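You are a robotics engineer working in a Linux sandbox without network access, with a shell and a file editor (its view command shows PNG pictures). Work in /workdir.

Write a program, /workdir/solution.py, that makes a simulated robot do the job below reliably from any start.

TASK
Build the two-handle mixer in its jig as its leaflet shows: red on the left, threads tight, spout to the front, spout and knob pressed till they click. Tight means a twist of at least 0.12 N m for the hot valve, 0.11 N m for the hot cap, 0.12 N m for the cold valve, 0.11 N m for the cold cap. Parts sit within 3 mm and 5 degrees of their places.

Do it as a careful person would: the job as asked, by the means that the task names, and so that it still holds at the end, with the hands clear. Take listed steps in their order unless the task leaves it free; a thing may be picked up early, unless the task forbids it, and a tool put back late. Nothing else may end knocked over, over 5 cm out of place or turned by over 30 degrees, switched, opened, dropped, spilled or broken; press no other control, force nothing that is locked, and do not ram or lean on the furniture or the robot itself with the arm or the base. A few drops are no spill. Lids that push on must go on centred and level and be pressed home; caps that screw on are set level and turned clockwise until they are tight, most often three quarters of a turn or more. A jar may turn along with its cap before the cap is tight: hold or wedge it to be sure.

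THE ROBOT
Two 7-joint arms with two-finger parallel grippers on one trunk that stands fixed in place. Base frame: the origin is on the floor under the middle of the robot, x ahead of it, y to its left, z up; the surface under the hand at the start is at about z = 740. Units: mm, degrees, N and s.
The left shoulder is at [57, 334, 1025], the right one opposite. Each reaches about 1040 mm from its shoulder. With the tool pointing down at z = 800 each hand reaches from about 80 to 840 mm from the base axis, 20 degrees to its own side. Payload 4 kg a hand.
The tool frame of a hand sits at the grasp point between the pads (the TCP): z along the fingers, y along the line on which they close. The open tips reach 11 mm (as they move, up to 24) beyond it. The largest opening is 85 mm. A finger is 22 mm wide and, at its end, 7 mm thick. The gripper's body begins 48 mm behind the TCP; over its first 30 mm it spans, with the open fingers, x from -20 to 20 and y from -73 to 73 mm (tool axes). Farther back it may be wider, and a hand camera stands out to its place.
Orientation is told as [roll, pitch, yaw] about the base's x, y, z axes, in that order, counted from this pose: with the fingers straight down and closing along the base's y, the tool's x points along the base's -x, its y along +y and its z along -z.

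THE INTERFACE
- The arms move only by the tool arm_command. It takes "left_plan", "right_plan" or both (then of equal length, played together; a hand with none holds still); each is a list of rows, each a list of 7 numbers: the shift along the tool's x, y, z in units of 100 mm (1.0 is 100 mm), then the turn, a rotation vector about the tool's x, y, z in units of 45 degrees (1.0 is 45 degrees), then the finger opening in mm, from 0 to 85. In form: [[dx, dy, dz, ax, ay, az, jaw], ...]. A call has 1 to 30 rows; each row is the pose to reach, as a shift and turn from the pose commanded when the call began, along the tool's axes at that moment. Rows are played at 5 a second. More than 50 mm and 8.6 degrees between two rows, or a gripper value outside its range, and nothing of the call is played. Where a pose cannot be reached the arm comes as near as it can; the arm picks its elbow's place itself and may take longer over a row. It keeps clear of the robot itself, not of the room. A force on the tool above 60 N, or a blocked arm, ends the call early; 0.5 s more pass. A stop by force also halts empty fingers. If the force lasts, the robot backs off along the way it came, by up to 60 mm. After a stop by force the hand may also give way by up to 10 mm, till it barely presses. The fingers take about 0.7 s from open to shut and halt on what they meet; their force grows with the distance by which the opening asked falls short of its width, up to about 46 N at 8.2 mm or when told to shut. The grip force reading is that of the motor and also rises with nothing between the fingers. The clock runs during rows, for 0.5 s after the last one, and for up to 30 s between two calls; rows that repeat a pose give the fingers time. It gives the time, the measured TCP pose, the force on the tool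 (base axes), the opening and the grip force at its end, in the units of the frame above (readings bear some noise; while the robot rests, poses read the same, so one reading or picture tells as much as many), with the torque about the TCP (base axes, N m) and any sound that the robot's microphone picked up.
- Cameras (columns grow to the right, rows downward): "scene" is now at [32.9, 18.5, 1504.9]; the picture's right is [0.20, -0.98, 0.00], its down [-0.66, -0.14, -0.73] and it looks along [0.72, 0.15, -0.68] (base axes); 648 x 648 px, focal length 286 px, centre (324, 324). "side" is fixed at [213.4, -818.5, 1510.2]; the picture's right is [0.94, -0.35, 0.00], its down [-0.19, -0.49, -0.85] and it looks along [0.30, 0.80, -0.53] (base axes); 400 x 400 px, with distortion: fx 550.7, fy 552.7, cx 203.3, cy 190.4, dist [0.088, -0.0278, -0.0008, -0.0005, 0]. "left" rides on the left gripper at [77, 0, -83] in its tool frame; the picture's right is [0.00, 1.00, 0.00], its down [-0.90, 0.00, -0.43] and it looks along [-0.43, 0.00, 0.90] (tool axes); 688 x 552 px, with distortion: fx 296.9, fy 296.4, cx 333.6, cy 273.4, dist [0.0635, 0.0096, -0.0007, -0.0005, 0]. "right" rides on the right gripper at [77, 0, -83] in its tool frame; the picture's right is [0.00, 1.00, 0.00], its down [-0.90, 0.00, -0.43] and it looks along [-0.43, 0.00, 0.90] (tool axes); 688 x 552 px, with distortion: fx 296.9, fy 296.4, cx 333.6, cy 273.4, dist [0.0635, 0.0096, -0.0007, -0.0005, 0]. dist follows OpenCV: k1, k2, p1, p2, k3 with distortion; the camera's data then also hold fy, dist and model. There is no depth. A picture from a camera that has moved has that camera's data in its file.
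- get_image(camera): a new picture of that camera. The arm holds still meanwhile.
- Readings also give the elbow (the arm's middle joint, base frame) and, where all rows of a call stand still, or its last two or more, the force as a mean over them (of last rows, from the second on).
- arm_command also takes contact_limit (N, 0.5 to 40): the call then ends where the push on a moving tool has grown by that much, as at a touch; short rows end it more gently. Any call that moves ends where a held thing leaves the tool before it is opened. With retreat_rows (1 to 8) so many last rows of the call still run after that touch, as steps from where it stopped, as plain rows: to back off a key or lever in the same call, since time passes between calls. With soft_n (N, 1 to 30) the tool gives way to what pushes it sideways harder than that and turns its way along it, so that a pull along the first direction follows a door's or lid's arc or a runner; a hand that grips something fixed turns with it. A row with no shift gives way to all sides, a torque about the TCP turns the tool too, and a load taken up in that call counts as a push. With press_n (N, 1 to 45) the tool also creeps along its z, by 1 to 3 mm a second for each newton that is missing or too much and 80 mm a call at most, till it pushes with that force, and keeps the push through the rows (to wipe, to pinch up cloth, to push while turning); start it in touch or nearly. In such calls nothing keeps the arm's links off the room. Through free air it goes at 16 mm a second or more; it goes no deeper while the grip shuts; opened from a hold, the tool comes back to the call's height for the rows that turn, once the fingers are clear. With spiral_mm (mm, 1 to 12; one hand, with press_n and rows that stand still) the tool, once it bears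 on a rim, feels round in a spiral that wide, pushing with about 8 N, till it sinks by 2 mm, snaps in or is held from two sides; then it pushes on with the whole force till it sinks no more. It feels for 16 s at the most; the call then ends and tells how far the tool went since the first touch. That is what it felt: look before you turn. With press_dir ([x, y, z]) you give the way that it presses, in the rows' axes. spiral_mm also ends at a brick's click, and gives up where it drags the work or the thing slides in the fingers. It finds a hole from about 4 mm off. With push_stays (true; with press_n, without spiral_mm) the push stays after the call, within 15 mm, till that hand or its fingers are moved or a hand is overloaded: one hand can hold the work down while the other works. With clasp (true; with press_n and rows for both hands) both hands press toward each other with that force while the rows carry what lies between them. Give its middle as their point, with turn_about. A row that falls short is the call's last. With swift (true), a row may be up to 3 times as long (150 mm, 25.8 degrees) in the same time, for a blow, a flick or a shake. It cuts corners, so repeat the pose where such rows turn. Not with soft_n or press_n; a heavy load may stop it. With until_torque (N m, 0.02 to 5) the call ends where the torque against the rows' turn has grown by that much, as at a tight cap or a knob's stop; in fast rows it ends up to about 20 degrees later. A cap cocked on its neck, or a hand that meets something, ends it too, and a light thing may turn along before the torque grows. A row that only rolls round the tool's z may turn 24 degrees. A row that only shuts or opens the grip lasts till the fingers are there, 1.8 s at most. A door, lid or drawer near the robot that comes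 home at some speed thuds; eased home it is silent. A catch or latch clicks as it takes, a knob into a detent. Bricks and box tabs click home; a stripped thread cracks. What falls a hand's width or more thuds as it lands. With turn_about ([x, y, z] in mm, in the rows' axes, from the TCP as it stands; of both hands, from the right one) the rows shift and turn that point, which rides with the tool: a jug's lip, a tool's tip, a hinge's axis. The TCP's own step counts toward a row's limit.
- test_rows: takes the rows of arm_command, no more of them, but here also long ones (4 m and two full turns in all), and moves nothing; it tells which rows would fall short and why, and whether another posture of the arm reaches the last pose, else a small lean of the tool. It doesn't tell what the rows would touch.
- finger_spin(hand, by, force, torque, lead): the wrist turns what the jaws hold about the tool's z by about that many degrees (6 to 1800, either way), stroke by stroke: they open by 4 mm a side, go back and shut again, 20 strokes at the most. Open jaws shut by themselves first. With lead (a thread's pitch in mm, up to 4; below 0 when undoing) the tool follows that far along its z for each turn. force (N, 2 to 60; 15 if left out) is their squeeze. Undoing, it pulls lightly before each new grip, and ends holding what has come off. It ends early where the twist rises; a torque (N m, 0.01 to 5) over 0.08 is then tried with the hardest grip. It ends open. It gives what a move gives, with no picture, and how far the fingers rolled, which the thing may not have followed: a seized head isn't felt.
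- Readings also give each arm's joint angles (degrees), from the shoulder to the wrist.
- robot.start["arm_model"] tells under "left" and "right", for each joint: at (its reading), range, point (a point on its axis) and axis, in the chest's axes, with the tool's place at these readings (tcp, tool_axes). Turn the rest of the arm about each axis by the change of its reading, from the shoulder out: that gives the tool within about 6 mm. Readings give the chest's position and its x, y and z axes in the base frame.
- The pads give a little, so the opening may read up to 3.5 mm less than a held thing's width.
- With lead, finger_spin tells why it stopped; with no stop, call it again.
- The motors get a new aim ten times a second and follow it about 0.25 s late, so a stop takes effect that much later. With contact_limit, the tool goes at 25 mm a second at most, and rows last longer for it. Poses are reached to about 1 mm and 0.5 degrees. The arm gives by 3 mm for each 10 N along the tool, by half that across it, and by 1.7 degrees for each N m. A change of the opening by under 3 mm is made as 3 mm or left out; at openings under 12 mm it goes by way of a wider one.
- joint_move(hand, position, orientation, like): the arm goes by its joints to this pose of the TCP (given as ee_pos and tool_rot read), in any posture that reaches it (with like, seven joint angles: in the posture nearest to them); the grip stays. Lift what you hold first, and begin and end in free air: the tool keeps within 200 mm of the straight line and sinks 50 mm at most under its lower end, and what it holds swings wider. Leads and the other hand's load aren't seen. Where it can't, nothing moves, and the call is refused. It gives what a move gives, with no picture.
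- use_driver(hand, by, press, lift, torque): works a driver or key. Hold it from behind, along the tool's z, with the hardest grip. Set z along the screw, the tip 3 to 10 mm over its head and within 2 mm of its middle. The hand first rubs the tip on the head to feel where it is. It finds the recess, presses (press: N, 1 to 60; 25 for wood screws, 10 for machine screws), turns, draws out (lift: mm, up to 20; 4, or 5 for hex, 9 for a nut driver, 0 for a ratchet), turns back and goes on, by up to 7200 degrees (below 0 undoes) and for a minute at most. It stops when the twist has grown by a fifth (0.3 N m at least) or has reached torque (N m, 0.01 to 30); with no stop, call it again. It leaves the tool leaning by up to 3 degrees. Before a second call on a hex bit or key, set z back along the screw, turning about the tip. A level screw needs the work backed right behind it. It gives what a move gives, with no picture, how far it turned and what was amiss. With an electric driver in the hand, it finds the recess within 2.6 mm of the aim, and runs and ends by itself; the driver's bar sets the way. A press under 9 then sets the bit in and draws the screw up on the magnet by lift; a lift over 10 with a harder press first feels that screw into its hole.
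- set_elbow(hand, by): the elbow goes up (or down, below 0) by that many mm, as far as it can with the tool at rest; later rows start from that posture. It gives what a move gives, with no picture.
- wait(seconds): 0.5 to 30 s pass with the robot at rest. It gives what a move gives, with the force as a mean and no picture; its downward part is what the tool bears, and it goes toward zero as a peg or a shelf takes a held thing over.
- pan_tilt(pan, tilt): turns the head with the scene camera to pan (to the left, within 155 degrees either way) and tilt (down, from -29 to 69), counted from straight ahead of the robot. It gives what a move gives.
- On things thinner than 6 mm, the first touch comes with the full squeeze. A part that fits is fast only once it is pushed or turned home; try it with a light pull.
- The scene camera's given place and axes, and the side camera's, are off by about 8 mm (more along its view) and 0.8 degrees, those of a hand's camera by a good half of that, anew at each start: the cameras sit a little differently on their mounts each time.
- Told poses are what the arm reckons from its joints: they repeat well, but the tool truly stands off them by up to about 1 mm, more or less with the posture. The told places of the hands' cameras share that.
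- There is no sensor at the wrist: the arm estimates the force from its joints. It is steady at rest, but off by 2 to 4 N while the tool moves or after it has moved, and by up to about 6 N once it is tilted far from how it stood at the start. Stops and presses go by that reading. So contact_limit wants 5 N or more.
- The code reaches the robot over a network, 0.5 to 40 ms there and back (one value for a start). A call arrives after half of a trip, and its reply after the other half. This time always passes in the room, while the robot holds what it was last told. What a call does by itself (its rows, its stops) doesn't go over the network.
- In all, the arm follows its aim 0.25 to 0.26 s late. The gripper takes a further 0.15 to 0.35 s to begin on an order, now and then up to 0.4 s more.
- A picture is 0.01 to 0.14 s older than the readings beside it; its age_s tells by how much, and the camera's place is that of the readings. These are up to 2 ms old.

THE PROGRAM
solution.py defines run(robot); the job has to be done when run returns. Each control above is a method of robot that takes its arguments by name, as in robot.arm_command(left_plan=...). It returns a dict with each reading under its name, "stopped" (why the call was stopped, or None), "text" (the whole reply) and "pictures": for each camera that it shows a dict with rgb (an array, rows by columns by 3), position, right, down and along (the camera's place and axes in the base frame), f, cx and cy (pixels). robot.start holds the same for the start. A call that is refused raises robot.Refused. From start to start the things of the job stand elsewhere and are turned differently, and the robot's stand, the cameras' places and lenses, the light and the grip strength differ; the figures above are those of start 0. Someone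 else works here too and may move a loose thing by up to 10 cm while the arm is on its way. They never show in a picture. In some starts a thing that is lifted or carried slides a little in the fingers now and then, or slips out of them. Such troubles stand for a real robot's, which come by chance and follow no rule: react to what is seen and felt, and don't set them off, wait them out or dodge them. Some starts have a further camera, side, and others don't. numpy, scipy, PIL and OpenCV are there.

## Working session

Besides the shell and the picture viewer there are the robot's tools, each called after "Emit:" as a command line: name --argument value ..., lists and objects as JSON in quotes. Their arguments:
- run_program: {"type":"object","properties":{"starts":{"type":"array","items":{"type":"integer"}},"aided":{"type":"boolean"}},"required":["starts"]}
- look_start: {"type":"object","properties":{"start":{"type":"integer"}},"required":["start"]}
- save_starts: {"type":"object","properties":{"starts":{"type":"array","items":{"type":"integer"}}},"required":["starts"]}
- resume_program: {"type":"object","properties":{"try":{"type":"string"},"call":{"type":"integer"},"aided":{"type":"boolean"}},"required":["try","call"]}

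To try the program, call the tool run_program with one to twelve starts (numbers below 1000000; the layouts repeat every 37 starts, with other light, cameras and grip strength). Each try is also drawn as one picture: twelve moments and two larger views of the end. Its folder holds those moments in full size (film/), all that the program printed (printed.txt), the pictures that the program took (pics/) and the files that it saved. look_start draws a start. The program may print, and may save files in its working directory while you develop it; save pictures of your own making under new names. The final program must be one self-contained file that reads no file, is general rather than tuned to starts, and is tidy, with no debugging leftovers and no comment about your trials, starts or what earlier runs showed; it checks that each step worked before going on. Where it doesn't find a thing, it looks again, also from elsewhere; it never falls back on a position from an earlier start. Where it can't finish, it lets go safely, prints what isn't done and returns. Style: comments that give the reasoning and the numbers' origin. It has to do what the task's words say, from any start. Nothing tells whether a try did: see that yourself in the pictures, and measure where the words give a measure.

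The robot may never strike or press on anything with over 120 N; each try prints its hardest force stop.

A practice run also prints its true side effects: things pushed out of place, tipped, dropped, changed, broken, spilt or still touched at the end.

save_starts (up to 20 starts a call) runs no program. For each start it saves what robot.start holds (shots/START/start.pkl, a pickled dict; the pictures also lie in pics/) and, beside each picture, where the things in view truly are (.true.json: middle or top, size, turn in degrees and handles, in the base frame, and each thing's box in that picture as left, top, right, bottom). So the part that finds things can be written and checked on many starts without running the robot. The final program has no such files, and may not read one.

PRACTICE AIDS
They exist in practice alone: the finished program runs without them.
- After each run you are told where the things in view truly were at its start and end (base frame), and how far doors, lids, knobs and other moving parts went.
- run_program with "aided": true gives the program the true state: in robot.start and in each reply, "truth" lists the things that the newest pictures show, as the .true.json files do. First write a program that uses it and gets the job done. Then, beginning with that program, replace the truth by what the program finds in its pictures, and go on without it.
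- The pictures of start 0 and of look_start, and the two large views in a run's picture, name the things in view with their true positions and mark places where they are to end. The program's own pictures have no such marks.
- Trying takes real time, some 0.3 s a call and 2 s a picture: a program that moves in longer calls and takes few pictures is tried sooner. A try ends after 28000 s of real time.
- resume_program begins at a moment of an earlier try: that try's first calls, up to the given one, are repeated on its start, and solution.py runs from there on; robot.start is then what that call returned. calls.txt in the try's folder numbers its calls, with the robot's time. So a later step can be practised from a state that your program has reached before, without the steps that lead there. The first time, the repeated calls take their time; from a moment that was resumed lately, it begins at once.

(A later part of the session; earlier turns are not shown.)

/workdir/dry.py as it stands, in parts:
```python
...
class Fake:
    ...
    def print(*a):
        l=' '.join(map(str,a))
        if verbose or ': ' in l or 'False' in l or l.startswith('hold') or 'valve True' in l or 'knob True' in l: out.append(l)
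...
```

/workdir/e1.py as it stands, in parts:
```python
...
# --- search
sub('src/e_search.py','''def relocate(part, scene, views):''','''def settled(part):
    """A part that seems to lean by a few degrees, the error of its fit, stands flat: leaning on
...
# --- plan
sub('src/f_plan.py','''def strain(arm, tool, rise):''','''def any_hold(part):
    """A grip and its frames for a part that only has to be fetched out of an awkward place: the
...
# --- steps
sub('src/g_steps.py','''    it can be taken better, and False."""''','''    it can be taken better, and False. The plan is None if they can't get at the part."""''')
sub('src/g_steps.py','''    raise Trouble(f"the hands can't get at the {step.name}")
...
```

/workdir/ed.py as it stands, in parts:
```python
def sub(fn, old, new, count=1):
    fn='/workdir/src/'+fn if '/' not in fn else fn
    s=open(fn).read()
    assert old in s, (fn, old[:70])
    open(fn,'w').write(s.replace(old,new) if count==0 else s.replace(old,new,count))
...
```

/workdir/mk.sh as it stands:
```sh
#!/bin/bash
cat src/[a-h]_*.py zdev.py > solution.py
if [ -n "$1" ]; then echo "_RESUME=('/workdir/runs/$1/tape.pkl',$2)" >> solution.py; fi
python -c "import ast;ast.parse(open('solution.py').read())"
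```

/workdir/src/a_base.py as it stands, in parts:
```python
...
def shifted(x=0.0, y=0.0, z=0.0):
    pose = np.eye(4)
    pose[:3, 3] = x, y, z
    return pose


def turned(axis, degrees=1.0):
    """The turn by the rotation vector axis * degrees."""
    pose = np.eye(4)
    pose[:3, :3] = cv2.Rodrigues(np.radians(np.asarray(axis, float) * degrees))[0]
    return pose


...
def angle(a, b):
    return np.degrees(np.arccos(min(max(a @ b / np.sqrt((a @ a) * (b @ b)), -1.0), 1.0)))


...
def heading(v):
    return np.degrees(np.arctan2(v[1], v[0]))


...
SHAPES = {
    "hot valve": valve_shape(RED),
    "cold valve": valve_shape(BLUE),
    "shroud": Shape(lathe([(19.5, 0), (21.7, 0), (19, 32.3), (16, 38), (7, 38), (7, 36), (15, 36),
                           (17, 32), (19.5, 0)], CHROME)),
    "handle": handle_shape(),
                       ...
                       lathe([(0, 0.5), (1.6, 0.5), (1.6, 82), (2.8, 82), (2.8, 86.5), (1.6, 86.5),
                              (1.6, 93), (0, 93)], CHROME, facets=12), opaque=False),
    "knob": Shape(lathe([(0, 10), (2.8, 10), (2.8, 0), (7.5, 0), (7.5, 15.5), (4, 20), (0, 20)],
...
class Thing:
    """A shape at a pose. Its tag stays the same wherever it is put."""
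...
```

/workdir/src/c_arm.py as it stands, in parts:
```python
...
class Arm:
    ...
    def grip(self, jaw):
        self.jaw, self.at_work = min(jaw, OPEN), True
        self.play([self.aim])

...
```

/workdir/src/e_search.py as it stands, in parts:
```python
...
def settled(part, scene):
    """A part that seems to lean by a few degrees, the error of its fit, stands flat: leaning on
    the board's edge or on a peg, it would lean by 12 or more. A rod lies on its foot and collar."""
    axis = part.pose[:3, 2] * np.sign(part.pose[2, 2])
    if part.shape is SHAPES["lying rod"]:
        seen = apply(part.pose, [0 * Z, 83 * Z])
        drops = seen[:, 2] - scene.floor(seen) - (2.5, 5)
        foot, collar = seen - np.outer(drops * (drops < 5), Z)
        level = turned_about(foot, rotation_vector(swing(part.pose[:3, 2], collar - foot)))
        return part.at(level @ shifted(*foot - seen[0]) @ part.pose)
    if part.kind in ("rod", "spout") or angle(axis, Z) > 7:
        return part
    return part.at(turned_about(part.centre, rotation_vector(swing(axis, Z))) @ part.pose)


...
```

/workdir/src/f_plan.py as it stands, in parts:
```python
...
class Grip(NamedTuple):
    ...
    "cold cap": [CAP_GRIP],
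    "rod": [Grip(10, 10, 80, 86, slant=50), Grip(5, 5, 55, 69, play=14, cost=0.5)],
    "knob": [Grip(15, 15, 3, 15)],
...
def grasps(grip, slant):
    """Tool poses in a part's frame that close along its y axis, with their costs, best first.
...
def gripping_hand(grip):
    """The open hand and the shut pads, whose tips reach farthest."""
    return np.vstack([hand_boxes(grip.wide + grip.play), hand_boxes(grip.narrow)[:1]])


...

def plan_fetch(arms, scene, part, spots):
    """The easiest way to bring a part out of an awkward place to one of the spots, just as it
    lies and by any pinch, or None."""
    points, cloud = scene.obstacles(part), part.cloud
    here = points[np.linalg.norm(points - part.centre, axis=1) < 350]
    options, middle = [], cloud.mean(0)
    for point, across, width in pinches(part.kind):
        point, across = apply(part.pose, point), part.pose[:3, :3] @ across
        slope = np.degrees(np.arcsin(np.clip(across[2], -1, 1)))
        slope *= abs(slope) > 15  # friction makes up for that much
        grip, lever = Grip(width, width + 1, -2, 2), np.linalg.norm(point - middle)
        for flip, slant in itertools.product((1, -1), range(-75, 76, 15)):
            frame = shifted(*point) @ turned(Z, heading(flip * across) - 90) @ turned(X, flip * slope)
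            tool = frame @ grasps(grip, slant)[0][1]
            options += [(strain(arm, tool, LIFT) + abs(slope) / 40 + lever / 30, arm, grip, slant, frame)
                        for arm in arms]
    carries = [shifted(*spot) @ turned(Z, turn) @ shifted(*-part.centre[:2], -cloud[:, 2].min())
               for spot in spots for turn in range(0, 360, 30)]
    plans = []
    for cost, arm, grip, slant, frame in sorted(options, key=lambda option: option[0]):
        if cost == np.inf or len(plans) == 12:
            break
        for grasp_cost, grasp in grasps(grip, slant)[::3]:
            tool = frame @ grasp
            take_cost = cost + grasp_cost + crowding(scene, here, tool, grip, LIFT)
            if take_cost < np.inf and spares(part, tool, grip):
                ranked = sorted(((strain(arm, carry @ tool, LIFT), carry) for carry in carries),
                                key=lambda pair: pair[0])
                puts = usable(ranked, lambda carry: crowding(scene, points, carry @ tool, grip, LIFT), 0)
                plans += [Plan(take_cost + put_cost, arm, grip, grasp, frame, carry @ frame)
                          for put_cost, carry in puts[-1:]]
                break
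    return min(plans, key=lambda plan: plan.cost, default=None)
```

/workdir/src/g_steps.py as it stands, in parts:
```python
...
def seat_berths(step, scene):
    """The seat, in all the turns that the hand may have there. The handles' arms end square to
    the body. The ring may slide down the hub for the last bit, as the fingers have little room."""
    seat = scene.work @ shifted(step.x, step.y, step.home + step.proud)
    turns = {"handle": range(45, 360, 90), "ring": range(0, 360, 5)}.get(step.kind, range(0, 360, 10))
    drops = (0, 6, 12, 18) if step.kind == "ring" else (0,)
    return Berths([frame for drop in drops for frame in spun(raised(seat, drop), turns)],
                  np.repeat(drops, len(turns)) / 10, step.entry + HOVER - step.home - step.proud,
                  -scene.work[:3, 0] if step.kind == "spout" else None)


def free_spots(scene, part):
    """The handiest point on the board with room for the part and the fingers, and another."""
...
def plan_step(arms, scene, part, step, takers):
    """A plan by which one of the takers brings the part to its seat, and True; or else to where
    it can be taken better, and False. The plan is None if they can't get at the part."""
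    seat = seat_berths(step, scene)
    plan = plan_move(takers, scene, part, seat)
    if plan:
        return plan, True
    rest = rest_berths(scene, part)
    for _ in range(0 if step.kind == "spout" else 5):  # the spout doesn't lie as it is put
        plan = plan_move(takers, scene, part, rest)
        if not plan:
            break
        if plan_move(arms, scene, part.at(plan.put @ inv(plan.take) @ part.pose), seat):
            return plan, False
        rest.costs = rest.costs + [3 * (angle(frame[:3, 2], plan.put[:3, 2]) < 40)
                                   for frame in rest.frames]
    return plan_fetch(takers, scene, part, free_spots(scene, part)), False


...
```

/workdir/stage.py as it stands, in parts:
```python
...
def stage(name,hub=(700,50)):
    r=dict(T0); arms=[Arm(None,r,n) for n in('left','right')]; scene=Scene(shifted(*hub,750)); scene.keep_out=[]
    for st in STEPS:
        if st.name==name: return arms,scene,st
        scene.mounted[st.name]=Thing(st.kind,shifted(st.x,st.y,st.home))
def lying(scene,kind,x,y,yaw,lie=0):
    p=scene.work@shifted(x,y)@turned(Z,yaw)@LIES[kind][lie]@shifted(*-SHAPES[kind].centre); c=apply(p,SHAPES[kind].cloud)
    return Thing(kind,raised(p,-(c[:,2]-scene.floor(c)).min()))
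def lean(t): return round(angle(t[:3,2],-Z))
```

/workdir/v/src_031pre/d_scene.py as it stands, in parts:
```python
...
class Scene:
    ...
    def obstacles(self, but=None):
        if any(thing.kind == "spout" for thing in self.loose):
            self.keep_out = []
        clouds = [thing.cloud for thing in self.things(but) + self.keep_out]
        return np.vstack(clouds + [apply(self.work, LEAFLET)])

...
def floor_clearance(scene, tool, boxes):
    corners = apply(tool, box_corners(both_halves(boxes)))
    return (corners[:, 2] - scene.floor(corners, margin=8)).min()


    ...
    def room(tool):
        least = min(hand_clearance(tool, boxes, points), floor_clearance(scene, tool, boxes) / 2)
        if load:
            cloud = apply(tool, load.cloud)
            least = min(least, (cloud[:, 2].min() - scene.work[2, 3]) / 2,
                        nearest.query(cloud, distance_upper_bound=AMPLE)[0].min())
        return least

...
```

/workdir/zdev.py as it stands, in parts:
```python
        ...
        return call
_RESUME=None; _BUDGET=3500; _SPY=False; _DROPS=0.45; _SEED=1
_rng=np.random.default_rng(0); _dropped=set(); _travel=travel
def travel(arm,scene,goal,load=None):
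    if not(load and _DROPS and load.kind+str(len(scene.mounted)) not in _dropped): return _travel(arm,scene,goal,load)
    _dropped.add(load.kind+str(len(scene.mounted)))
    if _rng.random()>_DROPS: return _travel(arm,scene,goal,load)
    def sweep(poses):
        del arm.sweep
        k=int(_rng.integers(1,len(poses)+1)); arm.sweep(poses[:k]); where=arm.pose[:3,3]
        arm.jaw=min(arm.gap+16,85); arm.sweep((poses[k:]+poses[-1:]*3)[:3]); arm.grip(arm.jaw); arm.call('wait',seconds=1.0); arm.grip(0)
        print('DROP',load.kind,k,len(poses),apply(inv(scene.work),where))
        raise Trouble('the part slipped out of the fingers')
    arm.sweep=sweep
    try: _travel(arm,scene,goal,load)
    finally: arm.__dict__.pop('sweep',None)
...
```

View /workdir/v/a.png

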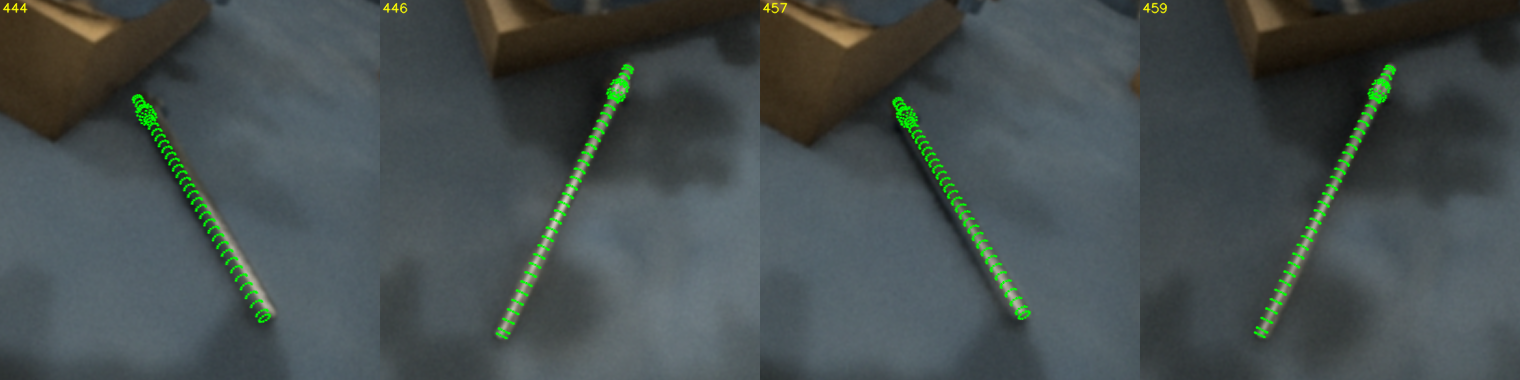

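```bash
cd /workdir && sed -i 's/(1.6, 93), (0, 93)\], CHROME, facets=12)/(1.6, 93), (0, 93)], CHROME, facets=20)/' src/a_base.py && python t54.py 17:446 17:452 17:459; python t52.py S17:441 R17:446 R17:452 R17:459
cat > /tmp/p.py <<'EOF'
from ed import *
sub('f_plan.py','Grip(10, 10, 80, 86, slant=50)','Grip(10, 10, 80, 86, slant=75)')
sub('g_steps.py','''    the body. The ring may slide down the hub for the last bit, as the fingers have little room."""''','''    the body. Ring and rod may slide down the last bit, as the fingers have little room there."""''')
sub('g_steps.py','''    drops = (0, 6, 12, 18) if step.kind == "ring" else (0,)''','''    drops = {"ring": (0, 6, 12, 18), "rod": (0, 5, 10)}.get(step.kind, (0,))''')
sub('f_plan.py','''        for grasp_cost, grasp in grasps(grip, slant)[::3]:
            tool = frame @ grasp
''','''        clear = (pair for pair in grasps(grip, slant)
                 if floor_clearance(scene, frame @ pair[1], gripping_hand(grip)) > 0.8)
        for grasp_cost, grasp in itertools.islice(clear, 0, 7, 3):
            tool = frame @ grasp
''')
EOF
PYTHONPATH=. python /tmp/p.py
cat > t56.py <<'EOF'
exec(open('stage.py').read())
def lying2(scene,x,y,yaw):
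    p=scene.work@shifted(x,y,3.9)@turned(Z,yaw)@turned(Y,88.3)@shifted(z=-47.5)
    return settled(Thing('rod',p,SHAPES['lying rod']),scene)
for hub in ((700,50),(600,-50)):
    for x,y in ((-80,-40),(80,-160),(70,-20),(150,-220)):
        arms,scene,st=stage('rod',hub); out=[]; t0=time.time()
        for yaw in range(0,360,60):
            part=lying2(scene,x,y,yaw); scene.loose=[part]
            if cKDTree(scene.obstacles(part)).query(part.cloud)[0].min()<1.5: out.append('x'); continue
            plan,direct=plan_step(arms,scene,part,st,arms)
            out.append(plan and f"{'D' if direct else 'F'}{plan.arm.name[0]}{plan.cost:.1f} g{plan.grip.low} {lean(plan.take@plan.grasp)}/{lean(plan.put@plan.grasp)} z{plan.put[2,3]-750:.0f}")
        print(hub,x,y,out,f'{time.time()-t0:.0f}s',flush=True)
EOF
timeout 560 python t56.py
```

```text
17:446 (array([766.5 , -23.45, 753.93]), 88.3, 136, -0.1) [([768.0, -24.0, 754.0], -132.0), ([768.0, -24.0, 754.0], -132.0)]
17:452 (array([767.07, -24.96, 758.25]), 83.0, 138, 0.1) [([768.0, -24.0, 754.0], -132.0), ([768.0, -24.0, 754.0], -132.0)]
17:459 (array([767.48, -24.5 , 753.93]), 88.3, 136, -0.1) [([768.0, -24.0, 754.0], -132.0), ([768.0, -24.0, 754.0], -132.0)]
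17:441 [([768.0, -24.0, 754.0], 88)]
   rod [(0.72, 1, 87), (0.72, 1, 87), (0.72, 1, 87)]
17:446 [([768.0, -24.0, 754.0], 88)]
   rod [(0.54, 2, 92), (0.54, 2, 92), (0.47, 1, 85)]
17:452 [([768.0, -24.0, 754.0], 88)]
   rod [(0.46, 5, 84), (0.3, 3, 80), (0.25, 2, 92)]
17:459 [([768.0, -24.0, 754.0], 88)]
   rod [(0.52, 1, 86), (0.52, 1, 86), (0.34, 5, 91)]
(700, 50) -80 -40 ['Fr8.4 g55 12/10 z5', 'Fr5.5 g-2 0/0 z4', 'Dl6.7 g80 48/40 z40', 'Dl4.9 g80 28/60 z40', 'Dl6.7 g80 38/50 z40', 'Fr9.3 g55 12/10 z5'] 18s
(700, 50) 80 -160 ['x', 'Fr6.6 g-2 30/30 z5', None, 'x', 'Dr6.4 g80 48/40 z40', None] 13s
(700, 50) 70 -20 ['x', None, None, 'x', None, None] 18s
(700, 50) 150 -220 ['Fr5.8 g-2 30/30 z5', 'Fr7.1 g-2 30/30 z5', 'Fl10.0 g-2 45/45 z5', 'Dr7.2 g80 58/30 z40', 'Dr6.2 g80 48/40 z40', None] 14s
(600, -50) -80 -40 ['Fl8.2 g55 12/10 z5', 'Fr5.6 g-2 0/0 z4', 'Dr5.9 g80 48/40 z40', 'Dl4.7 g80 28/60 z40', 'Dr6.8 g80 38/50 z40', 'Fl9.6 g55 12/10 z5'] 20s
(600, -50) 80 -160 ['x', 'Fr6.9 g55 2/0 z5', 'Fr6.7 g55 2/0 z5', 'x', 'Dr5.9 g80 48/40 z40', 'Fr6.6 g55 2/0 z5'] 14s
(600, -50) 70 -20 ['x', 'Fr6.2 g-2 0/0 z5', None, 'x', None, 'Fr7.4 g80 18/20 z5'] 22s
(600, -50) 150 -220 ['Fr7.1 g55 2/0 z5', 'Fr6.9 g55 2/0 z5', 'Dr7.4 g80 28/60 z50', 'Dr6.5 g80 58/30 z40', 'Dr5.8 g80 48/40 z40', 'Fr6.8 g55 2/0 z5'] 15s
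```

```bash
cd /workdir && cat > /tmp/p.py <<'EOF'
from ed import *
sub('e_search.py','drops * (drops < 5)','drops * (drops < 8)')
sub('f_plan.py','''def plan_fetch(arms, scene, part, spots):
    """The easiest way to bring a part out of an awkward place to one of the spots, just as it
    lies and by any pinch, or None."""''','''def plan_fetch(arms, scene, part, spots, skew):
    """The easiest way to bring a part out of an awkward place to one of the spots, just as it
    lies and by any pinch, or None. The pads close askew to the pinch by so many degrees."""''')
sub('f_plan.py','''        slope *= abs(slope) > 15  # friction makes up for that much
''','''        slope = slope * (abs(slope) > 15) + skew  # friction makes up for that much
''')
sub('g_steps.py','''    return plan_fetch(takers, scene, part, free_spots(scene, part)), False
''','''    fetches = (plan_fetch(takers, scene, part, free_spots(scene, part), skew) for skew in (0, 15, 30))
    return next(filter(None, fetches), None), False
''')
EOF
PYTHONPATH=. python /tmp/p.py
cat > t57.py <<'EOF'
exec(open('stage.py').read())
def lying2(scene,x,y,yaw):
    p=scene.work@shifted(x,y,3.9)@turned(Z,yaw)@turned(Y,88.3)@shifted(z=-47.5)
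    return settled(Thing('rod',p,SHAPES['lying rod']),scene)
for hub in ((700,50),(600,-50)):
    for name,x,y,yaw,lie in (('rod',80,-160,120,0),('rod',70,-20,120,0),('rod',70,-20,60,0),('rod',150,-220,300,0),('knob',41,24,0,0),('knob',41,24,0,1),('knob',41,24,90,1),('knob',60,-30,30,1),('cold cap',45,-40,0,0),('ring',50,-10,0,0)):
        arms,scene,st=stage(name,hub); t0=time.time()
        part=lying2(scene,x,y,yaw) if name=='rod' else lying(scene,st.kind,x,y,yaw,lie); scene.loose=[part]
        plan,direct=plan_step(arms,scene,part,st,arms)
        print(hub,name,x,y,yaw,lie,plan and f"{'D' if direct else 'F'}{plan.arm.name[0]}{plan.cost:.1f} g{plan.grip.low} {lean(plan.take@plan.grasp)}/{lean(plan.put@plan.grasp)} skew{90-angle((plan.take@plan.grasp)[:3,1],Z):.0f}",f'{time.time()-t0:.0f}s',flush=True)
EOF
timeout 560 python t57.py
```

```text
(700, 50) rod 80 -160 120 0 None 8s
(700, 50) rod 70 -20 120 0 None 8s
(700, 50) rod 70 -20 60 0 None 6s
(700, 50) rod 150 -220 300 0 None 4s
(700, 50) knob 41 24 0 0 None 13s
(700, 50) knob 41 24 0 1 None 7s
(700, 50) knob 41 24 90 1 None 7s
(700, 50) knob 60 -30 30 1 None 7s
(700, 50) cold cap 45 -40 0 0 None 9s
(700, 50) ring 50 -10 0 0 None 14s
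(600, -50) rod 80 -160 120 0 Fr6.7 g55 2/0 skew0 5s
(600, -50) rod 70 -20 120 0 None 11s
(600, -50) rod 70 -20 60 0 Fr6.2 g-2 0/0 skew0 5s
(600, -50) rod 150 -220 300 0 Fr6.8 g55 2/0 skew0 3s
(600, -50) knob 41 24 0 0 None 21s
(600, -50) knob 41 24 0 1 None 9s
(600, -50) knob 41 24 90 1 None 10s
(600, -50) knob 60 -30 30 1 None 8s
(600, -50) cold cap 45 -40 0 0 Dr5.7 g2 15/15 skew0 1s
(600, -50) ring 50 -10 0 0 None 23s
```

```bash
cd /workdir && cat > /tmp/p.py <<'EOF'
from ed import *
sub('f_plan.py','''lies and by any pinch, or None. The pads close askew to the pinch by so many degrees."""''','''lies and by any pinch, or None. The pads may close askew by some degrees and swing it round."""''')
sub('f_plan.py','''        slope = slope * (abs(slope) > 15) + skew  # friction makes up for that much
''','''        slope *= abs(slope) > 15  # friction makes up for that much
''')
sub('f_plan.py','''        grip, lever = Grip(width, width + 1, -2, 2), np.linalg.norm(point - middle)
''','''        grip = Grip(width, width + 1 + abs(skew) // 3, -2, 2)
        lever = np.linalg.norm(point - middle)
''')
sub('f_plan.py','''            frame = shifted(*point) @ turned(Z, heading(flip * across) - 90) @ turned(X, flip * slope)
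''','''            frame = (shifted(*point) @ turned(Z, heading(flip * across) - 90 + skew)
                     @ turned(X, flip * slope))
''')
sub('g_steps.py','''    fetches = (plan_fetch(takers, scene, part, free_spots(scene, part), skew) for skew in (0, 15, 30))
''','''    fetches = (plan_fetch(takers, scene, part, free_spots(scene, part), skew)
               for skew in (0, 25, -25, 45, -45))
''')
EOF
PYTHONPATH=. python /tmp/p.py
sed -i "s/skew{90-angle((plan.take@plan.grasp)\[:3,1\],Z):.0f}/w{plan.grip.wide}/" t57.py; timeout 560 python t57.py
```

```text
(700, 50) rod 80 -160 120 0 Fr6.3 g-2 30/30 w21 11s
(700, 50) rod 70 -20 120 0 None 12s
(700, 50) rod 70 -20 60 0 None 10s
(700, 50) rod 150 -220 300 0 Fr6.4 g-2 30/30 w19 3s
(700, 50) knob 41 24 0 0 None 19s
(700, 50) knob 41 24 0 1 None 11s
(700, 50) knob 41 24 90 1 None 11s
(700, 50) knob 60 -30 30 1 None 10s
(700, 50) cold cap 45 -40 0 0 None 14s
(700, 50) ring 50 -10 0 0 None 21s
(600, -50) rod 80 -160 120 0 Fr6.7 g55 2/0 w5 5s
(600, -50) rod 70 -20 120 0 Fr5.5 g-2 0/0 w14 9s
(600, -50) rod 70 -20 60 0 Fr6.2 g-2 0/0 w11 5s
(600, -50) rod 150 -220 300 0 Fr6.8 g55 2/0 w5 3s
(600, -50) knob 41 24 0 0 None 31s
(600, -50) knob 41 24 0 1 None 15s
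(600, -50) knob 41 24 90 1 None 16s
(600, -50) knob 60 -30 30 1 Fr5.1 g-2 15/15 w29 7s
(600, -50) cold cap 45 -40 0 0 Dr5.7 g2 15/15 w24 2s
(600, -50) ring 50 -10 0 0 None 36s
```

```bash
cd /workdir && sed -i 's/if _rng.random()>_DROPS: return/if _rng.random()>_DROPS*{"rod":3.5,"spout":3,"knob":2}.get(load.kind,1): return/; s/_DROPS=0.45; _SEED=1/_DROPS=0.25; _SEED=2/' zdev.py && ./mk.sh && python dry.py 1 && rm -rf v/src_031 && cp -r src v/src_031
```

```text
1 12 done, 463 calls 3367 rows 98s | plan hot valve True left 7.4 [ 539. -130.  761.] 90 lean 31 60 | plan cold valve True right 2.8 [ 585. -140.  784.] 0 lean 0 0 | plan knob True right 2.9 [ 680. -260.  760.] 0 lean 10 10 | hold knob right 3.4 0.0 lean 10 | hold knob right 4.0 2.5 lean 13 | hold knob left 5.9 2.5 lean 5 | ine 55, in look_at
    self.park()
    ~~~~~~~~~^^
  File "/workdir/src/h_job.py", line 48, in park
    arm.unwind()
    ~~~~~~~~~~^^
  File "/workdir/src/c_arm.py", line 196, in unwind
    self.call("joint_move", hand=self.name, position=self.parking[:3, 3].tolist(),
    ~~~~~~~~~^^^^^^^^^^^^^^^^^^^^^^^^^^^^^^^^^^^^^^^^^^^^^^^^^^^^^^^^^^^^^^^^^^^^^
              orientation=[0, 0, 180], like=self.rest_posture.tolist())
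              ^^^^^^^^^^^^^^^^^^^^^^^^^^^^^^^^^^^^^^^^^^^^^^^^^^^^^^^^^
  File "/workdir/src/c_arm.py", line 57, in call
    reply = getattr(self.robot, control)(**arguments)
            ~~~~~~~^^^^^^^^^^^^^^^^^^^^^
AttributeError: 'Fake' object has no attribute 'joint_move'
```

Emit:
run_program --starts '[0,1,2,7,8,9,11,13,14]' --aided true

```text
start 0: the program ran to its end; ended at 2082 s after 755 calls; force stops 0; side effects: none; picture: runs/031_start0/film.png
truly, at the start (base frame, mm): bell shroud middle [541.0, 354.0, 769.0], turned 29.0 degrees; cross handle middle [662.0, 324.0, 760.0], turned -21.0 degrees; bell shroud middle [585.0, -65.0, 769.0], turned -90.0 degrees; cross handle middle [675.0, -10.0, 760.0], turned -90.0 degrees; spout ring middle [737.0, 458.0, 758.0], turned 95.0 degrees; waste rod middle [780.0, 0.0, 797.0], turned -90.0 degrees; hot valve middle [538.0, 21.0, 761.0], turned -121.0 degrees; hot cap middle [628.0, 449.0, 757.0], turned -171.0 degrees; cold valve middle [585.0, 10.0, 784.0], turned -90.0 degrees; cold cap middle [585.0, -140.0, 757.0], turned -90.0 degrees; swan spout middle [789.0, 337.0, 834.0], turned -179.0 degrees; rod knob middle [680.0, -110.0, 760.0], turned -90.0 degrees; tap body middle [657.0, 150.0, 793.0], turned -90.0 degrees; tap board middle [690.0, 150.0, 763.0], turned -90.0 degrees
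truly, at the end (base frame, mm): bell shroud middle [651.0, 202.0, 825.0], turned -161.0 degrees; cross handle middle [651.0, 201.0, 856.0], turned -4.0 degrees; bell shroud middle [651.0, 99.0, 825.0], turned -76.0 degrees; cross handle middle [650.0, 99.0, 856.0], turned -89.0 degrees; spout ring middle [651.0, 151.0, 814.0], turned 17.0 degrees; waste rod middle [685.0, 150.0, 836.0], turned 58.0 degrees; hot valve middle [651.0, 201.0, 842.0], turned 90.0 degrees; hot cap middle [651.0, 201.0, 874.0], turned 35.0 degrees; cold valve middle [650.0, 99.0, 842.0], turned -140.0 degrees; cold cap middle [650.0, 99.0, 874.0], turned -142.0 degrees; swan spout middle [608.0, 150.0, 893.0], turned -89.0 degrees; rod knob middle [685.0, 150.0, 886.0], turned 84.0 degrees
The mixer is built. | cpu 776s 337MB

start 1: the program ran to its end; ended at 2126 s after 726 calls; force stops 0; side effects: none; picture: runs/031_start1/film.png
truly, at the start (base frame, mm): bell shroud middle [554.0, 229.0, 769.0], turned 16.0 degrees; cross handle middle [675.0, 160.0, 760.0], turned -90.0 degrees; bell shroud middle [585.0, -215.0, 769.0], turned -90.0 degrees; cross handle middle [675.0, -160.0, 760.0], turned -90.0 degrees; spout ring middle [714.0, 344.0, 757.0], turned 137.0 degrees; waste rod middle [780.0, -150.0, 797.0], turned -90.0 degrees; hot valve middle [539.0, -130.0, 761.0], turned -122.0 degrees; hot cap middle [611.0, 386.0, 747.0], turned -16.0 degrees; cold valve middle [585.0, -140.0, 784.0], turned -90.0 degrees; cold cap middle [585.0, -290.0, 757.0], turned -90.0 degrees; swan spout middle [790.0, 187.0, 834.0], turned -179.0 degrees; rod knob middle [680.0, -260.0, 760.0], turned -90.0 degrees; tap body middle [657.0, 0.0, 793.0], turned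 -90.0 degrees; tap board middle [690.0, 0.0, 763.0], turned -90.0 degrees
truly, at the end (base frame, mm): bell shroud middle [650.0, 52.0, 825.0], turned -74.0 degrees; cross handle middle [651.0, 52.0, 856.0], turned 180.0 degrees; bell shroud middle [649.0, -50.0, 825.0], turned -101.0 degrees; cross handle middle [650.0, -50.0, 856.0], turned -4.0 degrees; spout ring middle [714.0, 346.0, 756.0], turned 136.0 degrees; waste rod middle [725.0, -61.0, 754.0], turned -144.0 degrees; hot valve middle [650.0, 52.0, 842.0], turned 104.0 degrees; hot cap middle [650.0, 52.0, 874.0], turned -14.0 degrees; cold valve middle [650.0, -50.0, 842.0], turned 90.0 degrees; cold cap middle [650.0, -50.0, 874.0], turned -97.0 degrees; swan spout middle [789.0, 187.0, 834.0], turned -179.0 degrees; rod knob middle [680.0, -260.0, 760.0], turned -90.0 degrees
Not done: rod, knob, ring, spout. | cpu 711s 322MB

start 2: the program ran to its end; ended at 1341 s after 603 calls; force stops 0; side effects: none; picture: runs/031_start2/film.png
truly, at the start (base frame, mm): bell shroud middle [488.0, 412.0, 769.0], turned 48.0 degrees; cross handle middle [625.0, 310.0, 760.0], turned -90.0 degrees; bell shroud middle [535.0, -65.0, 769.0], turned -90.0 degrees; cross handle middle [630.0, 4.0, 760.0], turned 39.0 degrees; spout ring middle [628.0, 458.0, 758.0], turned -167.0 degrees; waste rod middle [730.0, 0.0, 797.0], turned -90.0 degrees; hot valve middle [533.0, 203.0, 761.0], turned 32.0 degrees; hot cap middle [579.0, 520.0, 747.0], turned 49.0 degrees; cold valve middle [535.0, 10.0, 784.0], turned -90.0 degrees; cold cap middle [535.0, -140.0, 757.0], turned -90.0 degrees; swan spout middle [740.0, 337.0, 834.0], turned -179.0 degrees; rod knob middle [630.0, -110.0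, 760.0], turned -90.0 degrees; tap body middle [607.0, 150.0, 793.0], turned -90.0 degrees; tap board middle [640.0, 150.0, 763.0], turned -90.0 degrees
truly, at the end (base frame, mm): bell shroud middle [600.0, 201.0, 825.0], turned 153.0 degrees; cross handle middle [600.0, 201.0, 856.0], turned -1.0 degrees; bell shroud middle [601.0, 99.0, 825.0], turned 108.0 degrees; cross handle middle [600.0, 99.0, 856.0], turned -92.0 degrees; spout ring middle [600.0, 150.0, 814.0], turned 40.0 degrees; waste rod middle [634.0, 150.0, 836.0], turned -158.0 degrees; hot valve middle [600.0, 201.0, 842.0], turned 150.0 degrees; hot cap middle [600.0, 201.0, 874.0], turned -118.0 degrees; cold valve middle [600.0, 99.0, 842.0], turned 100.0 degrees; cold cap middle [600.0, 99.0, 874.0], turned -56.0 degrees; swan spout middle [557.0, 150.0, 893.0], turned -90.0 degrees; rod knob middle [634.0, 150.0, 886.0], turned -6.0 degrees; tap body middle [607.0, 150.0, 793.0], turned -90.0 degrees; microfibre cloth middle [709.0, -332.0, 760.0], its own corners [[682.0, -233.0, 743.0], [689.0, -372.0, 742.0], [677.0, -426.0, 767.0], [800.0, -221.0, 742.0]], 31% lying open
The mixer is built. | cpu 251s 323MB

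start 7: the program ran to its end; ended at 2518 s after 707 calls; force stops 0; side effects: none; picture: runs/031_start7/film.png
truly, at the start (base frame, mm): bell shroud middle [622.0, 383.0, 769.0], turned -84.0 degrees; cross handle middle [710.0, 281.0, 760.0], turned 17.0 degrees; bell shroud middle [635.0, -65.0, 769.0], turned -90.0 degrees; cross handle middle [740.0, -53.0, 760.0], turned -74.0 degrees; spout ring middle [706.0, 435.0, 758.0], turned -90.0 degrees; waste rod middle [830.0, 0.0, 797.0], turned -90.0 degrees; hot valve middle [635.0, 290.0, 784.0], turned -90.0 degrees; hot cap middle [564.0, 379.0, 747.0], turned 123.0 degrees; cold valve middle [635.0, 10.0, 784.0], turned -90.0 degrees; cold cap middle [635.0, -140.0, 757.0], turned -90.0 degrees; swan spout middle [840.0, 336.0, 834.0], turned -180.0 degrees; rod knob middle [733.0, -123.0, 757.0], turned -75.0 degrees; tap body middle [707.0, 150.0, 793.0], turned -90.0 degrees
truly, at the end (base frame, mm): bell shroud middle [700.0, 200.0, 825.0], turned 100.0 degrees; cross handle middle [700.0, 201.0, 856.0], turned -96.0 degrees; bell shroud middle [700.0, 99.0, 825.0], turned 172.0 degrees; cross handle middle [701.0, 99.0, 856.0], turned -89.0 degrees; spout ring middle [706.0, 435.0, 758.0], turned -90.0 degrees; waste rod middle [774.0, 172.0, 754.0], turned -21.0 degrees; hot valve middle [701.0, 201.0, 842.0], turned 110.0 degrees; hot cap middle [701.0, 201.0, 874.0], turned 171.0 degrees; cold valve middle [700.0, 99.0, 842.0], turned 160.0 degrees; cold cap middle [700.0, 99.0, 874.0], turned -129.0 degrees; swan spout middle [839.0, 336.0, 834.0], turned -179.0 degrees; rod knob middle [735.0, -123.0, 757.0], turned 11.0 degrees
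Not done: rod, knob, ring, spout. | cpu 1119s 314MB

start 8: the program ran to its end; ended at 2020 s after 655 calls; force stops 0; side effects: none; picture: runs/031_start8/film.png
truly, at the start (base frame, mm): bell shroud middle [534.0, 274.0, 769.0], turned -172.0 degrees; cross handle middle [613.0, 192.0, 760.0], turned -33.0 degrees; bell shroud middle [535.0, -215.0, 769.0], turned -90.0 degrees; cross handle middle [615.0, -132.0, 760.0], turned -108.0 degrees; spout ring middle [622.0, 292.0, 758.0], turned -85.0 degrees; waste rod middle [730.0, -150.0, 797.0], turned -90.0 degrees; hot valve middle [486.0, -89.0, 761.0], turned -74.0 degrees; hot cap middle [460.0, 297.0, 747.0], turned -117.0 degrees; cold valve middle [535.0, -140.0, 784.0], turned -90.0 degrees; cold cap middle [535.0, -290.0, 757.0], turned -90.0 degrees; swan spout middle [740.0, 187.0, 834.0], turned -179.0 degrees; rod knob middle [610.0, -250.0, 757.0], turned -137.0 degrees; tap body middle [607.0, 0.0, 793.0], turned -90.0 degrees; tap board middle [640.0, 0.0, 763.0], turned -90.0 degrees
truly, at the end (base frame, mm): bell shroud middle [600.0, 52.0, 825.0], turned 41.0 degrees; cross handle middle [600.0, 52.0, 856.0], turned 179.0 degrees; bell shroud middle [600.0, -50.0, 825.0], turned 118.0 degrees; cross handle middle [600.0, -50.0, 856.0], turned -92.0 degrees; spout ring middle [600.0, 1.0, 814.0], turned 67.0 degrees; waste rod middle [634.0, 0.0, 836.0], turned -13.0 degrees; hot valve middle [600.0, 52.0, 842.0], turned -24.0 degrees; hot cap middle [600.0, 52.0, 874.0], turned -167.0 degrees; cold valve middle [600.0, -50.0, 842.0], turned 90.0 degrees; cold cap middle [600.0, -50.0, 874.0], turned 140.0 degrees; swan spout middle [558.0, 2.0, 893.0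], turned -92.0 degrees; rod knob middle [634.0, 0.0, 886.0], turned 66.0 degrees; microfibre cloth middle [709.0, -482.0, 760.0], its own corners [[682.0, -383.0, 743.0], [689.0, -522.0, 742.0], [677.0, -576.0, 767.0], [800.0, -371.0, 742.0]], 31% lying open
The mixer is built. | cpu 950s 319MB

start 9: the program ran to its end; ended at 2204 s after 703 calls; force stops 0; side effects: none; picture: runs/031_start9/film.png
truly, at the start (base frame, mm): bell shroud middle [591.0, 264.0, 769.0], turned 47.0 degrees; cross handle middle [675.0, 160.0, 760.0], turned -90.0 degrees; bell shroud middle [585.0, -215.0, 769.0], turned -90.0 degrees; cross handle middle [675.0, -160.0, 760.0], turned -90.0 degrees; spout ring middle [699.0, 335.0, 758.0], turned -25.0 degrees; waste rod middle [780.0, -150.0, 797.0], turned -90.0 degrees; hot valve middle [588.0, 2.0, 761.0], turned 95.0 degrees; hot cap middle [520.0, 334.0, 752.0], turned 90.0 degrees; cold valve middle [585.0, -140.0, 784.0], turned -90.0 degrees; cold cap middle [585.0, -290.0, 757.0], turned -90.0 degrees; swan spout middle [790.0, 187.0, 834.0], turned -179.0 degrees; rod knob middle [672.0, -253.0, 757.0], turned -87.0 degrees; tap body middle [657.0, 0.0, 793.0], turned -90.0 degrees
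truly, at the end (base frame, mm): bell shroud middle [650.0, 50.0, 825.0], turned -82.0 degrees; cross handle middle [650.0, 51.0, 856.0], turned 177.0 degrees; bell shroud middle [651.0, -51.0, 825.0], turned -24.0 degrees; cross handle middle [650.0, -51.0, 856.0], turned -180.0 degrees; spout ring middle [699.0, 335.0, 758.0], turned -25.0 degrees; waste rod middle [716.0, 0.0, 754.0], turned 5.0 degrees; hot valve middle [651.0, 51.0, 842.0], turned -168.0 degrees; hot cap middle [651.0, 51.0, 874.0], turned -171.0 degrees; cold valve middle [651.0, -51.0, 842.0], turned 151.0 degrees; cold cap middle [651.0, -51.0, 874.0], turned 103.0 degrees; swan spout middle [789.0, 187.0, 834.0], turned -179.0 degrees; rod knob middle [673.0, -254.0, 757.0], turned -14.0 degrees
Not done: rod, knob, ring, spout. | cpu 779s 321MB

start 11: the program ran to its end; ended at 1088 s after 397 calls; force stops 0; side effects: none; picture: runs/031_start11/film.png
truly, at the start (base frame, mm): bell shroud middle [464.0, 342.0, 765.0], turned 76.0 degrees; cross handle middle [625.0, 210.0, 760.0], turned -90.0 degrees; bell shroud middle [535.0, -165.0, 769.0], turned -90.0 degrees; cross handle middle [646.0, -115.0, 760.0], turned 47.0 degrees; spout ring middle [630.0, 356.0, 758.0], turned -111.0 degrees; waste rod middle [730.0, -100.0, 797.0], turned -90.0 degrees; hot valve middle [529.0, 52.0, 761.0], turned 130.0 degrees; hot cap middle [464.0, 247.0, 752.0], turned -92.0 degrees; cold valve middle [535.0, -90.0, 784.0], turned -90.0 degrees; cold cap middle [535.0, -240.0, 757.0], turned -90.0 degrees; swan spout middle [740.0, 236.0, 834.0], turned -180.0 degrees; rod knob middle [640.0, -198.0, 757.0], turned 91.0 degrees; tap body middle [607.0, 50.0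, 793.0], turned -90.0 degrees; tap board middle [640.0, 50.0, 763.0], turned -90.0 degrees; microfibre cloth middle [709.0, -433.0, 760.0], its own corners [[682.0, -333.0, 743.0], [689.0, -473.0, 742.0], [677.0, -526.0, 767.0], [800.0, -321.0, 742.0]], 31% lying open
truly, at the end (base frame, mm): bell shroud middle [601.0, -2.0, 825.0], turned 85.0 degrees; cross handle middle [601.0, 100.0, 856.0], turned -92.0 degrees; bell shroud middle [601.0, 101.0, 825.0], turned -126.0 degrees; cross handle middle [641.0, -76.0, 773.0], turned 148.0 degrees; spout ring middle [630.0, 356.0, 758.0], turned -111.0 degrees; waste rod middle [730.0, -100.0, 797.0], turned -90.0 degrees; hot valve middle [600.0, 101.0, 842.0], turned -170.0 degrees; hot cap middle [464.0, 247.0, 752.0], turned -92.0 degrees; cold valve middle [600.0, -1.0, 842.0], turned 90.0 degrees; cold cap middle [535.0, -240.0, 757.0], turned -90.0 degrees; swan spout middle [740.0, 236.0, 834.0], turned -179.0 degrees; rod knob middle [640.0, -199.0, 757.0], turned 91.0 degrees; microfibre cloth middle [709.0, -433.0, 760.0], its own corners [[682.0, -333.0, 743.0], [689.0, -473.0, 742.0], [677.0, -526.0, 767.0], [800.0, -321.0, 742.0]], 31% lying open
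Not done: cold handle, hot cap, cold cap, rod, knob, ring, spout. | cpu 260s 319MB

start 13: the program ran to its end; ended at 2391 s after 704 calls; force stops 0; side effects: none; picture: runs/031_start13/film.png
truly, at the start (base frame, mm): bell shroud middle [568.0, 243.0, 766.0], turned -82.0 degrees; cross handle middle [709.0, 214.0, 760.0], turned 33.0 degrees; bell shroud middle [635.0, -165.0, 769.0], turned -90.0 degrees; cross handle middle [725.0, -110.0, 760.0], turned -90.0 degrees; spout ring middle [780.0, 367.0, 758.0], turned -101.0 degrees; waste rod middle [830.0, -100.0, 797.0], turned -90.0 degrees; hot valve middle [540.0, -32.0, 751.0], turned -52.0 degrees; hot cap middle [669.0, 398.0, 753.0], turned -68.0 degrees; cold valve middle [635.0, -90.0, 784.0], turned -90.0 degrees; cold cap middle [635.0, -240.0, 757.0], turned -90.0 degrees; swan spout middle [840.0, 236.0, 834.0], turned -180.0 degrees; rod knob middle [730.0, -210.0, 760.0], turned -90.0 degrees; tap body middle [707.0, 50.0, 793.0], turned -90.0 degrees
truly, at the end (base frame, mm): bell shroud middle [701.0, 100.0, 825.0], turned 169.0 degrees; cross handle middle [701.0, 100.0, 856.0], turned -5.0 degrees; bell shroud middle [701.0, -2.0, 825.0], turned -141.0 degrees; cross handle middle [700.0, -1.0, 856.0], turned -89.0 degrees; spout ring middle [780.0, 367.0, 758.0], turned -101.0 degrees; waste rod middle [785.0, -37.0, 754.0], turned -138.0 degrees; hot valve middle [701.0, 100.0, 842.0], turned 88.0 degrees; hot cap middle [701.0, 100.0, 874.0], turned 122.0 degrees; cold valve middle [700.0, -2.0, 842.0], turned -110.0 degrees; cold cap middle [700.0, -2.0, 874.0], turned 175.0 degrees; swan spout middle [840.0, 236.0, 834.0], turned -179.0 degrees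; rod knob middle [730.0, -210.0, 760.0], turned -90.0 degrees
Not done: rod, knob, ring, spout. | cpu 997s 322MB

start 14: the program ran to its end; ended at 1884 s after 663 calls; force stops 0; side effects: none; picture: runs/031_start14/film.png
truly, at the start (base frame, mm): bell shroud middle [597.0, 233.0, 769.0], turned -48.0 degrees; cross handle middle [709.0, 175.0, 760.0], turned -172.0 degrees; bell shroud middle [635.0, -215.0, 769.0], turned -90.0 degrees; cross handle middle [725.0, -160.0, 760.0], turned -90.0 degrees; spout ring middle [755.0, 326.0, 758.0], turned 56.0 degrees; waste rod middle [830.0, -150.0, 797.0], turned -90.0 degrees; hot valve middle [595.0, -1.0, 761.0], turned -117.0 degrees; hot cap middle [558.0, 293.0, 747.0], turned 130.0 degrees; cold valve middle [635.0, -140.0, 784.0], turned -90.0 degrees; cold cap middle [635.0, -290.0, 757.0], turned -90.0 degrees; swan spout middle [840.0, 187.0, 834.0], turned -179.0 degrees; rod knob middle [720.0, -273.0, 757.0], turned -88.0 degrees; tap body middle [707.0, 0.0, 793.0], turned -90.0 degrees; tap board middle [740.0, 0.0, 763.0], turned -90.0 degrees
truly, at the end (base frame, mm): bell shroud middle [700.0, 51.0, 825.0], turned -167.0 degrees; cross handle middle [701.0, 50.0, 856.0], turned 178.0 degrees; bell shroud middle [700.0, -51.0, 825.0], turned -137.0 degrees; cross handle middle [700.0, -51.0, 856.0], turned -3.0 degrees; spout ring middle [755.0, 326.0, 758.0], turned 56.0 degrees; waste rod middle [770.0, -62.0, 754.0], turned -139.0 degrees; hot valve middle [700.0, 51.0, 842.0], turned 139.0 degrees; hot cap middle [700.0, 51.0, 874.0], turned 80.0 degrees; cold valve middle [700.0, -51.0, 842.0], turned -170.0 degrees; cold cap middle [700.0, -51.0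, 874.0], turned -175.0 degrees; swan spout middle [839.0, 187.0, 834.0], turned -179.0 degrees; rod knob middle [721.0, -273.0, 757.0], turned -3.0 degrees
Not done: rod, knob, ring, spout. | cpu 656s 322MB
```

```bash
cd /workdir; for s in 0 1 2 7 8 9 11 13 14; do echo "== $s"; grep -E "^# (DROP|[a-z ]+: |plan .*False|plan rod|  rod |Stopped|Traceback)" runs/031_start$s/log.txt | cut -c3-130 | uniq -c | sed 's/^ *//'; done
```

```text
== 0
1 DROP hot valve 10 25 [-80.6 -68.7 153.3]
1 hot valve: the part slipped out of the fingers
1 DROP cold valve 10 25 [ -41.4 -107.4  123.3]
1 cold valve: the part slipped out of the fingers
1 DROP handle 13 25 [  6.4 119.2 167.1]
1 hot handle: the part slipped out of the fingers
1 plan rod True left 1.9 [780.4  -0.1 800.4] 0 lean 20 20
1 DROP rod 11 12 [ 42.3  -8.2 171. ]
1 rod: the part slipped out of the fingers
1 plan rod False right 12.4 [707.2  86.6 753.9] 88 lean 60 60
1 plan rod True left 5.7 [614.5 389.3 753.9] 88 lean 48 40
1 DROP knob 5 12 [  31.4 -200.8  144.5]
1 knob: the part slipped out of the fingers
1 plan knob False right 4.3 [638.  -24.8 757.1] 91 lean 1 0
1   rod 0.6 [ 31.1  -1.1 134.5] was [ 31.1  -3.2 134.4]
1 ring: the part slipped out of the fingers
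1 DROP ring 1 1 [ 86.3 307.   62.3]
1 ring: the ring isn't where it was
1 DROP spout 17 18 [ -2.7  -8.  228.7]
1 spout: the part slipped out of the fingers
1 spout: the spout isn't where it was
== 1
1 hot shroud: the part slipped out of the fingers
1 DROP handle 17 17 [  0.  -51.  160.1]
1 cold handle: the part slipped out of the fingers
1 cold handle: the cold handle is askew
1 DROP hot cap 5 21 [-36.7 367.4 142.9]
1 hot cap: the part slipped out of the fingers
1 hot cap: the left arm stopped: out of reach
1 hot cap: the hot cap isn't tight
1 DROP cold cap 2 24 [ -65.8 -291.3  107.4]
1 cold cap: the part slipped out of the fingers
1 plan rod True right 1.4 [ 779.4 -150.3  799.6] 1 lean 15 15
1 DROP rod 1 7 [ 124.4 -151.6  151.6]
1 rod: the part slipped out of the fingers
3 rod: the hands can't get at the rod
1 plan rod True left 10.0 [622.8  -1.5 808.9] 89 lean 76 40
1 rod: the rod has been moved
1 rod: the rod isn't where it was
4 rod: the hands can't get at the rod
1 rod: the left arm stopped: out of reach
1 rod: the rod isn't where it was
1 Traceback (most recent call last):
1 Stopped: gave up on the rod.
== 2
1 DROP hot valve 18 22 [-18.7  63.8 123.1]
1 hot valve: the part slipped out of the fingers
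1 DROP shroud 21 26 [-21.7  90.5 175.1]
2 hot shroud: the part slipped out of the fingers
1 hot handle: the hot handle is askew
1 DROP cold cap 3 17 [ -65.1 -289.8  136.7]
1 cold cap: the part slipped out of the fingers
1 plan rod True left 1.2 [730.4   0.9 799.1] 0 lean 15 15
1   rod 0.48 [ 34.2  -0.4 134.5] was [ 33.7  -0.5 134.5]
1 DROP spout 12 20 [ 55.5  66.5 268.1]
1 spout: the part slipped out of the fingers
== 7
1 DROP cold cap 1 13 [ -64.6 -290.6   88.2]
1 cold cap: the part slipped out of the fingers
1 plan rod True left 2.0 [830.3  -1.  799.9] 1 lean 31 30
1 DROP rod 9 13 [ 62.2 -43.7 163.6]
1 rod: the part slipped out of the fingers
5 rod: the hands can't get at the rod
2 rod: the rod isn't where it was
2 rod: the hands can't get at the rod
2 rod: the rod isn't where it was
1 Traceback (most recent call last):
1 Stopped: gave up on the rod.
== 8
1 DROP hot valve 6 22 [-96.8 -56.5 124.4]
1 hot valve: the part slipped out of the fingers
1 DROP shroud 23 24 [ -0.2  50.4 174.5]
1 hot shroud: the part slipped out of the fingers
1 DROP cold cap 16 24 [ -24.1 -141.9  152.5]
1 cold cap: the part slipped out of the fingers
1 plan rod True right 1.2 [ 730.7 -150.2  799.7] 0 lean 10 10
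1 DROP knob 11 27 [   6.2 -183.1  180.7]
1 knob: the part slipped out of the fingers
1   rod 0.53 [ 37.8  -0.9 134.4] was [ 36.8  -1.3 134.4]
1 DROP spout 8 14 [ 72.5  77.  234. ]
1 spout: the part slipped out of the fingers
1 spout: the spout wasn't found
== 9
1 DROP shroud 2 25 [ -64.6 -215.1  123.8]
1 cold shroud: the part slipped out of the fingers
1 hot cap: the hot cap isn't where it was
1 hot cap: the part slipped out of the fingers
1 plan rod True right 1.4 [ 780.  -148.6  797.9] 1 lean 16 15
1 DROP rod 3 7 [  94.7 -103.   158.2]
1 rod: the part slipped out of the fingers
3 rod: the hands can't get at the rod
1 plan rod True right 9.4 [618.9  -3.  807.5] 84 lean 73 40
1 rod: the rod isn't between the fingers
1 plan rod False left 9.2 [619.7  17.3 817. ] 103 lean 51 0
1 rod: the rod isn't between the fingers
1 plan rod True left 12.9 [621.   -6.8 811.2] 82 lean 69 60
1 rod: the rod isn't between the fingers
1 plan rod True left 11.9 [620.    6.7 808.6] 89 lean 83 40
1 rod: the rod isn't between the fingers
1 plan rod True left 9.8 [620.1 -14.3 807.2] 93 lean 74 40
1 rod: the rod isn't between the fingers
1 rod: the rod isn't where it was
1 rod: the hands can't get at the rod
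1 rod: the rod isn't where it was
1 Traceback (most recent call last):
1 Stopped: gave up on the rod.
== 11
1 DROP handle 8 17 [ 16.2 124.3 166.3]
1 hot handle: the part slipped out of the fingers
1 DROP handle 5 11 [  39.2 -144.5  167.3]
1 cold handle: the part slipped out of the fingers
2 cold handle: the cold handle wasn't found
1 Traceback (most recent call last):
1 Stopped: gave up on the cold handle.
== 13
1 plan rod True right 1.9 [ 830.7 -101.1  799. ] 1 lean 30 30
1 DROP rod 1 12 [ 121.9 -151.5  149.4]
1 rod: the part slipped out of the fingers
9 rod: the hands can't get at the rod
1 rod: the rod isn't where it was
1 plan rod True right 10.1 [670.3  56.3 809.4] 90 lean 68 50
1 rod: the rod isn't between the fingers
1 Traceback (most recent call last):
1 Stopped: gave up on the rod.
== 14
1 DROP handle 3 9 [  24.  -161.6  141. ]
1 cold handle: the part slipped out of the fingers
1 DROP cold cap 5 12 [ -50.5 -241.2  142.6]
1 cold cap: the part slipped out of the fingers
1 plan rod True right 1.5 [ 829.5 -149.9  797.4] 1 lean 21 20
1 DROP rod 1 7 [ 123.4 -152.   148.8]
1 rod: the part slipped out of the fingers
5 rod: the hands can't get at the rod
1 plan rod False left 9.5 [671.1  15.8 806.3] 89 lean 60 0
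1 rod: the rod isn't between the fingers
2 rod: the rod isn't where it was
1 plan rod False left 9.8 [669.3  16.8 809.3] 94 lean 61 10
1 rod: the rod isn't between the fingers
1 rod: the rod isn't where it was
1 plan rod True left 8.2 [667.5  -6.  811.8] 82 lean 71 40
1 rod: the rod isn't between the fingers
1 Traceback (most recent call last):
1 Stopped: gave up on the rod.
```

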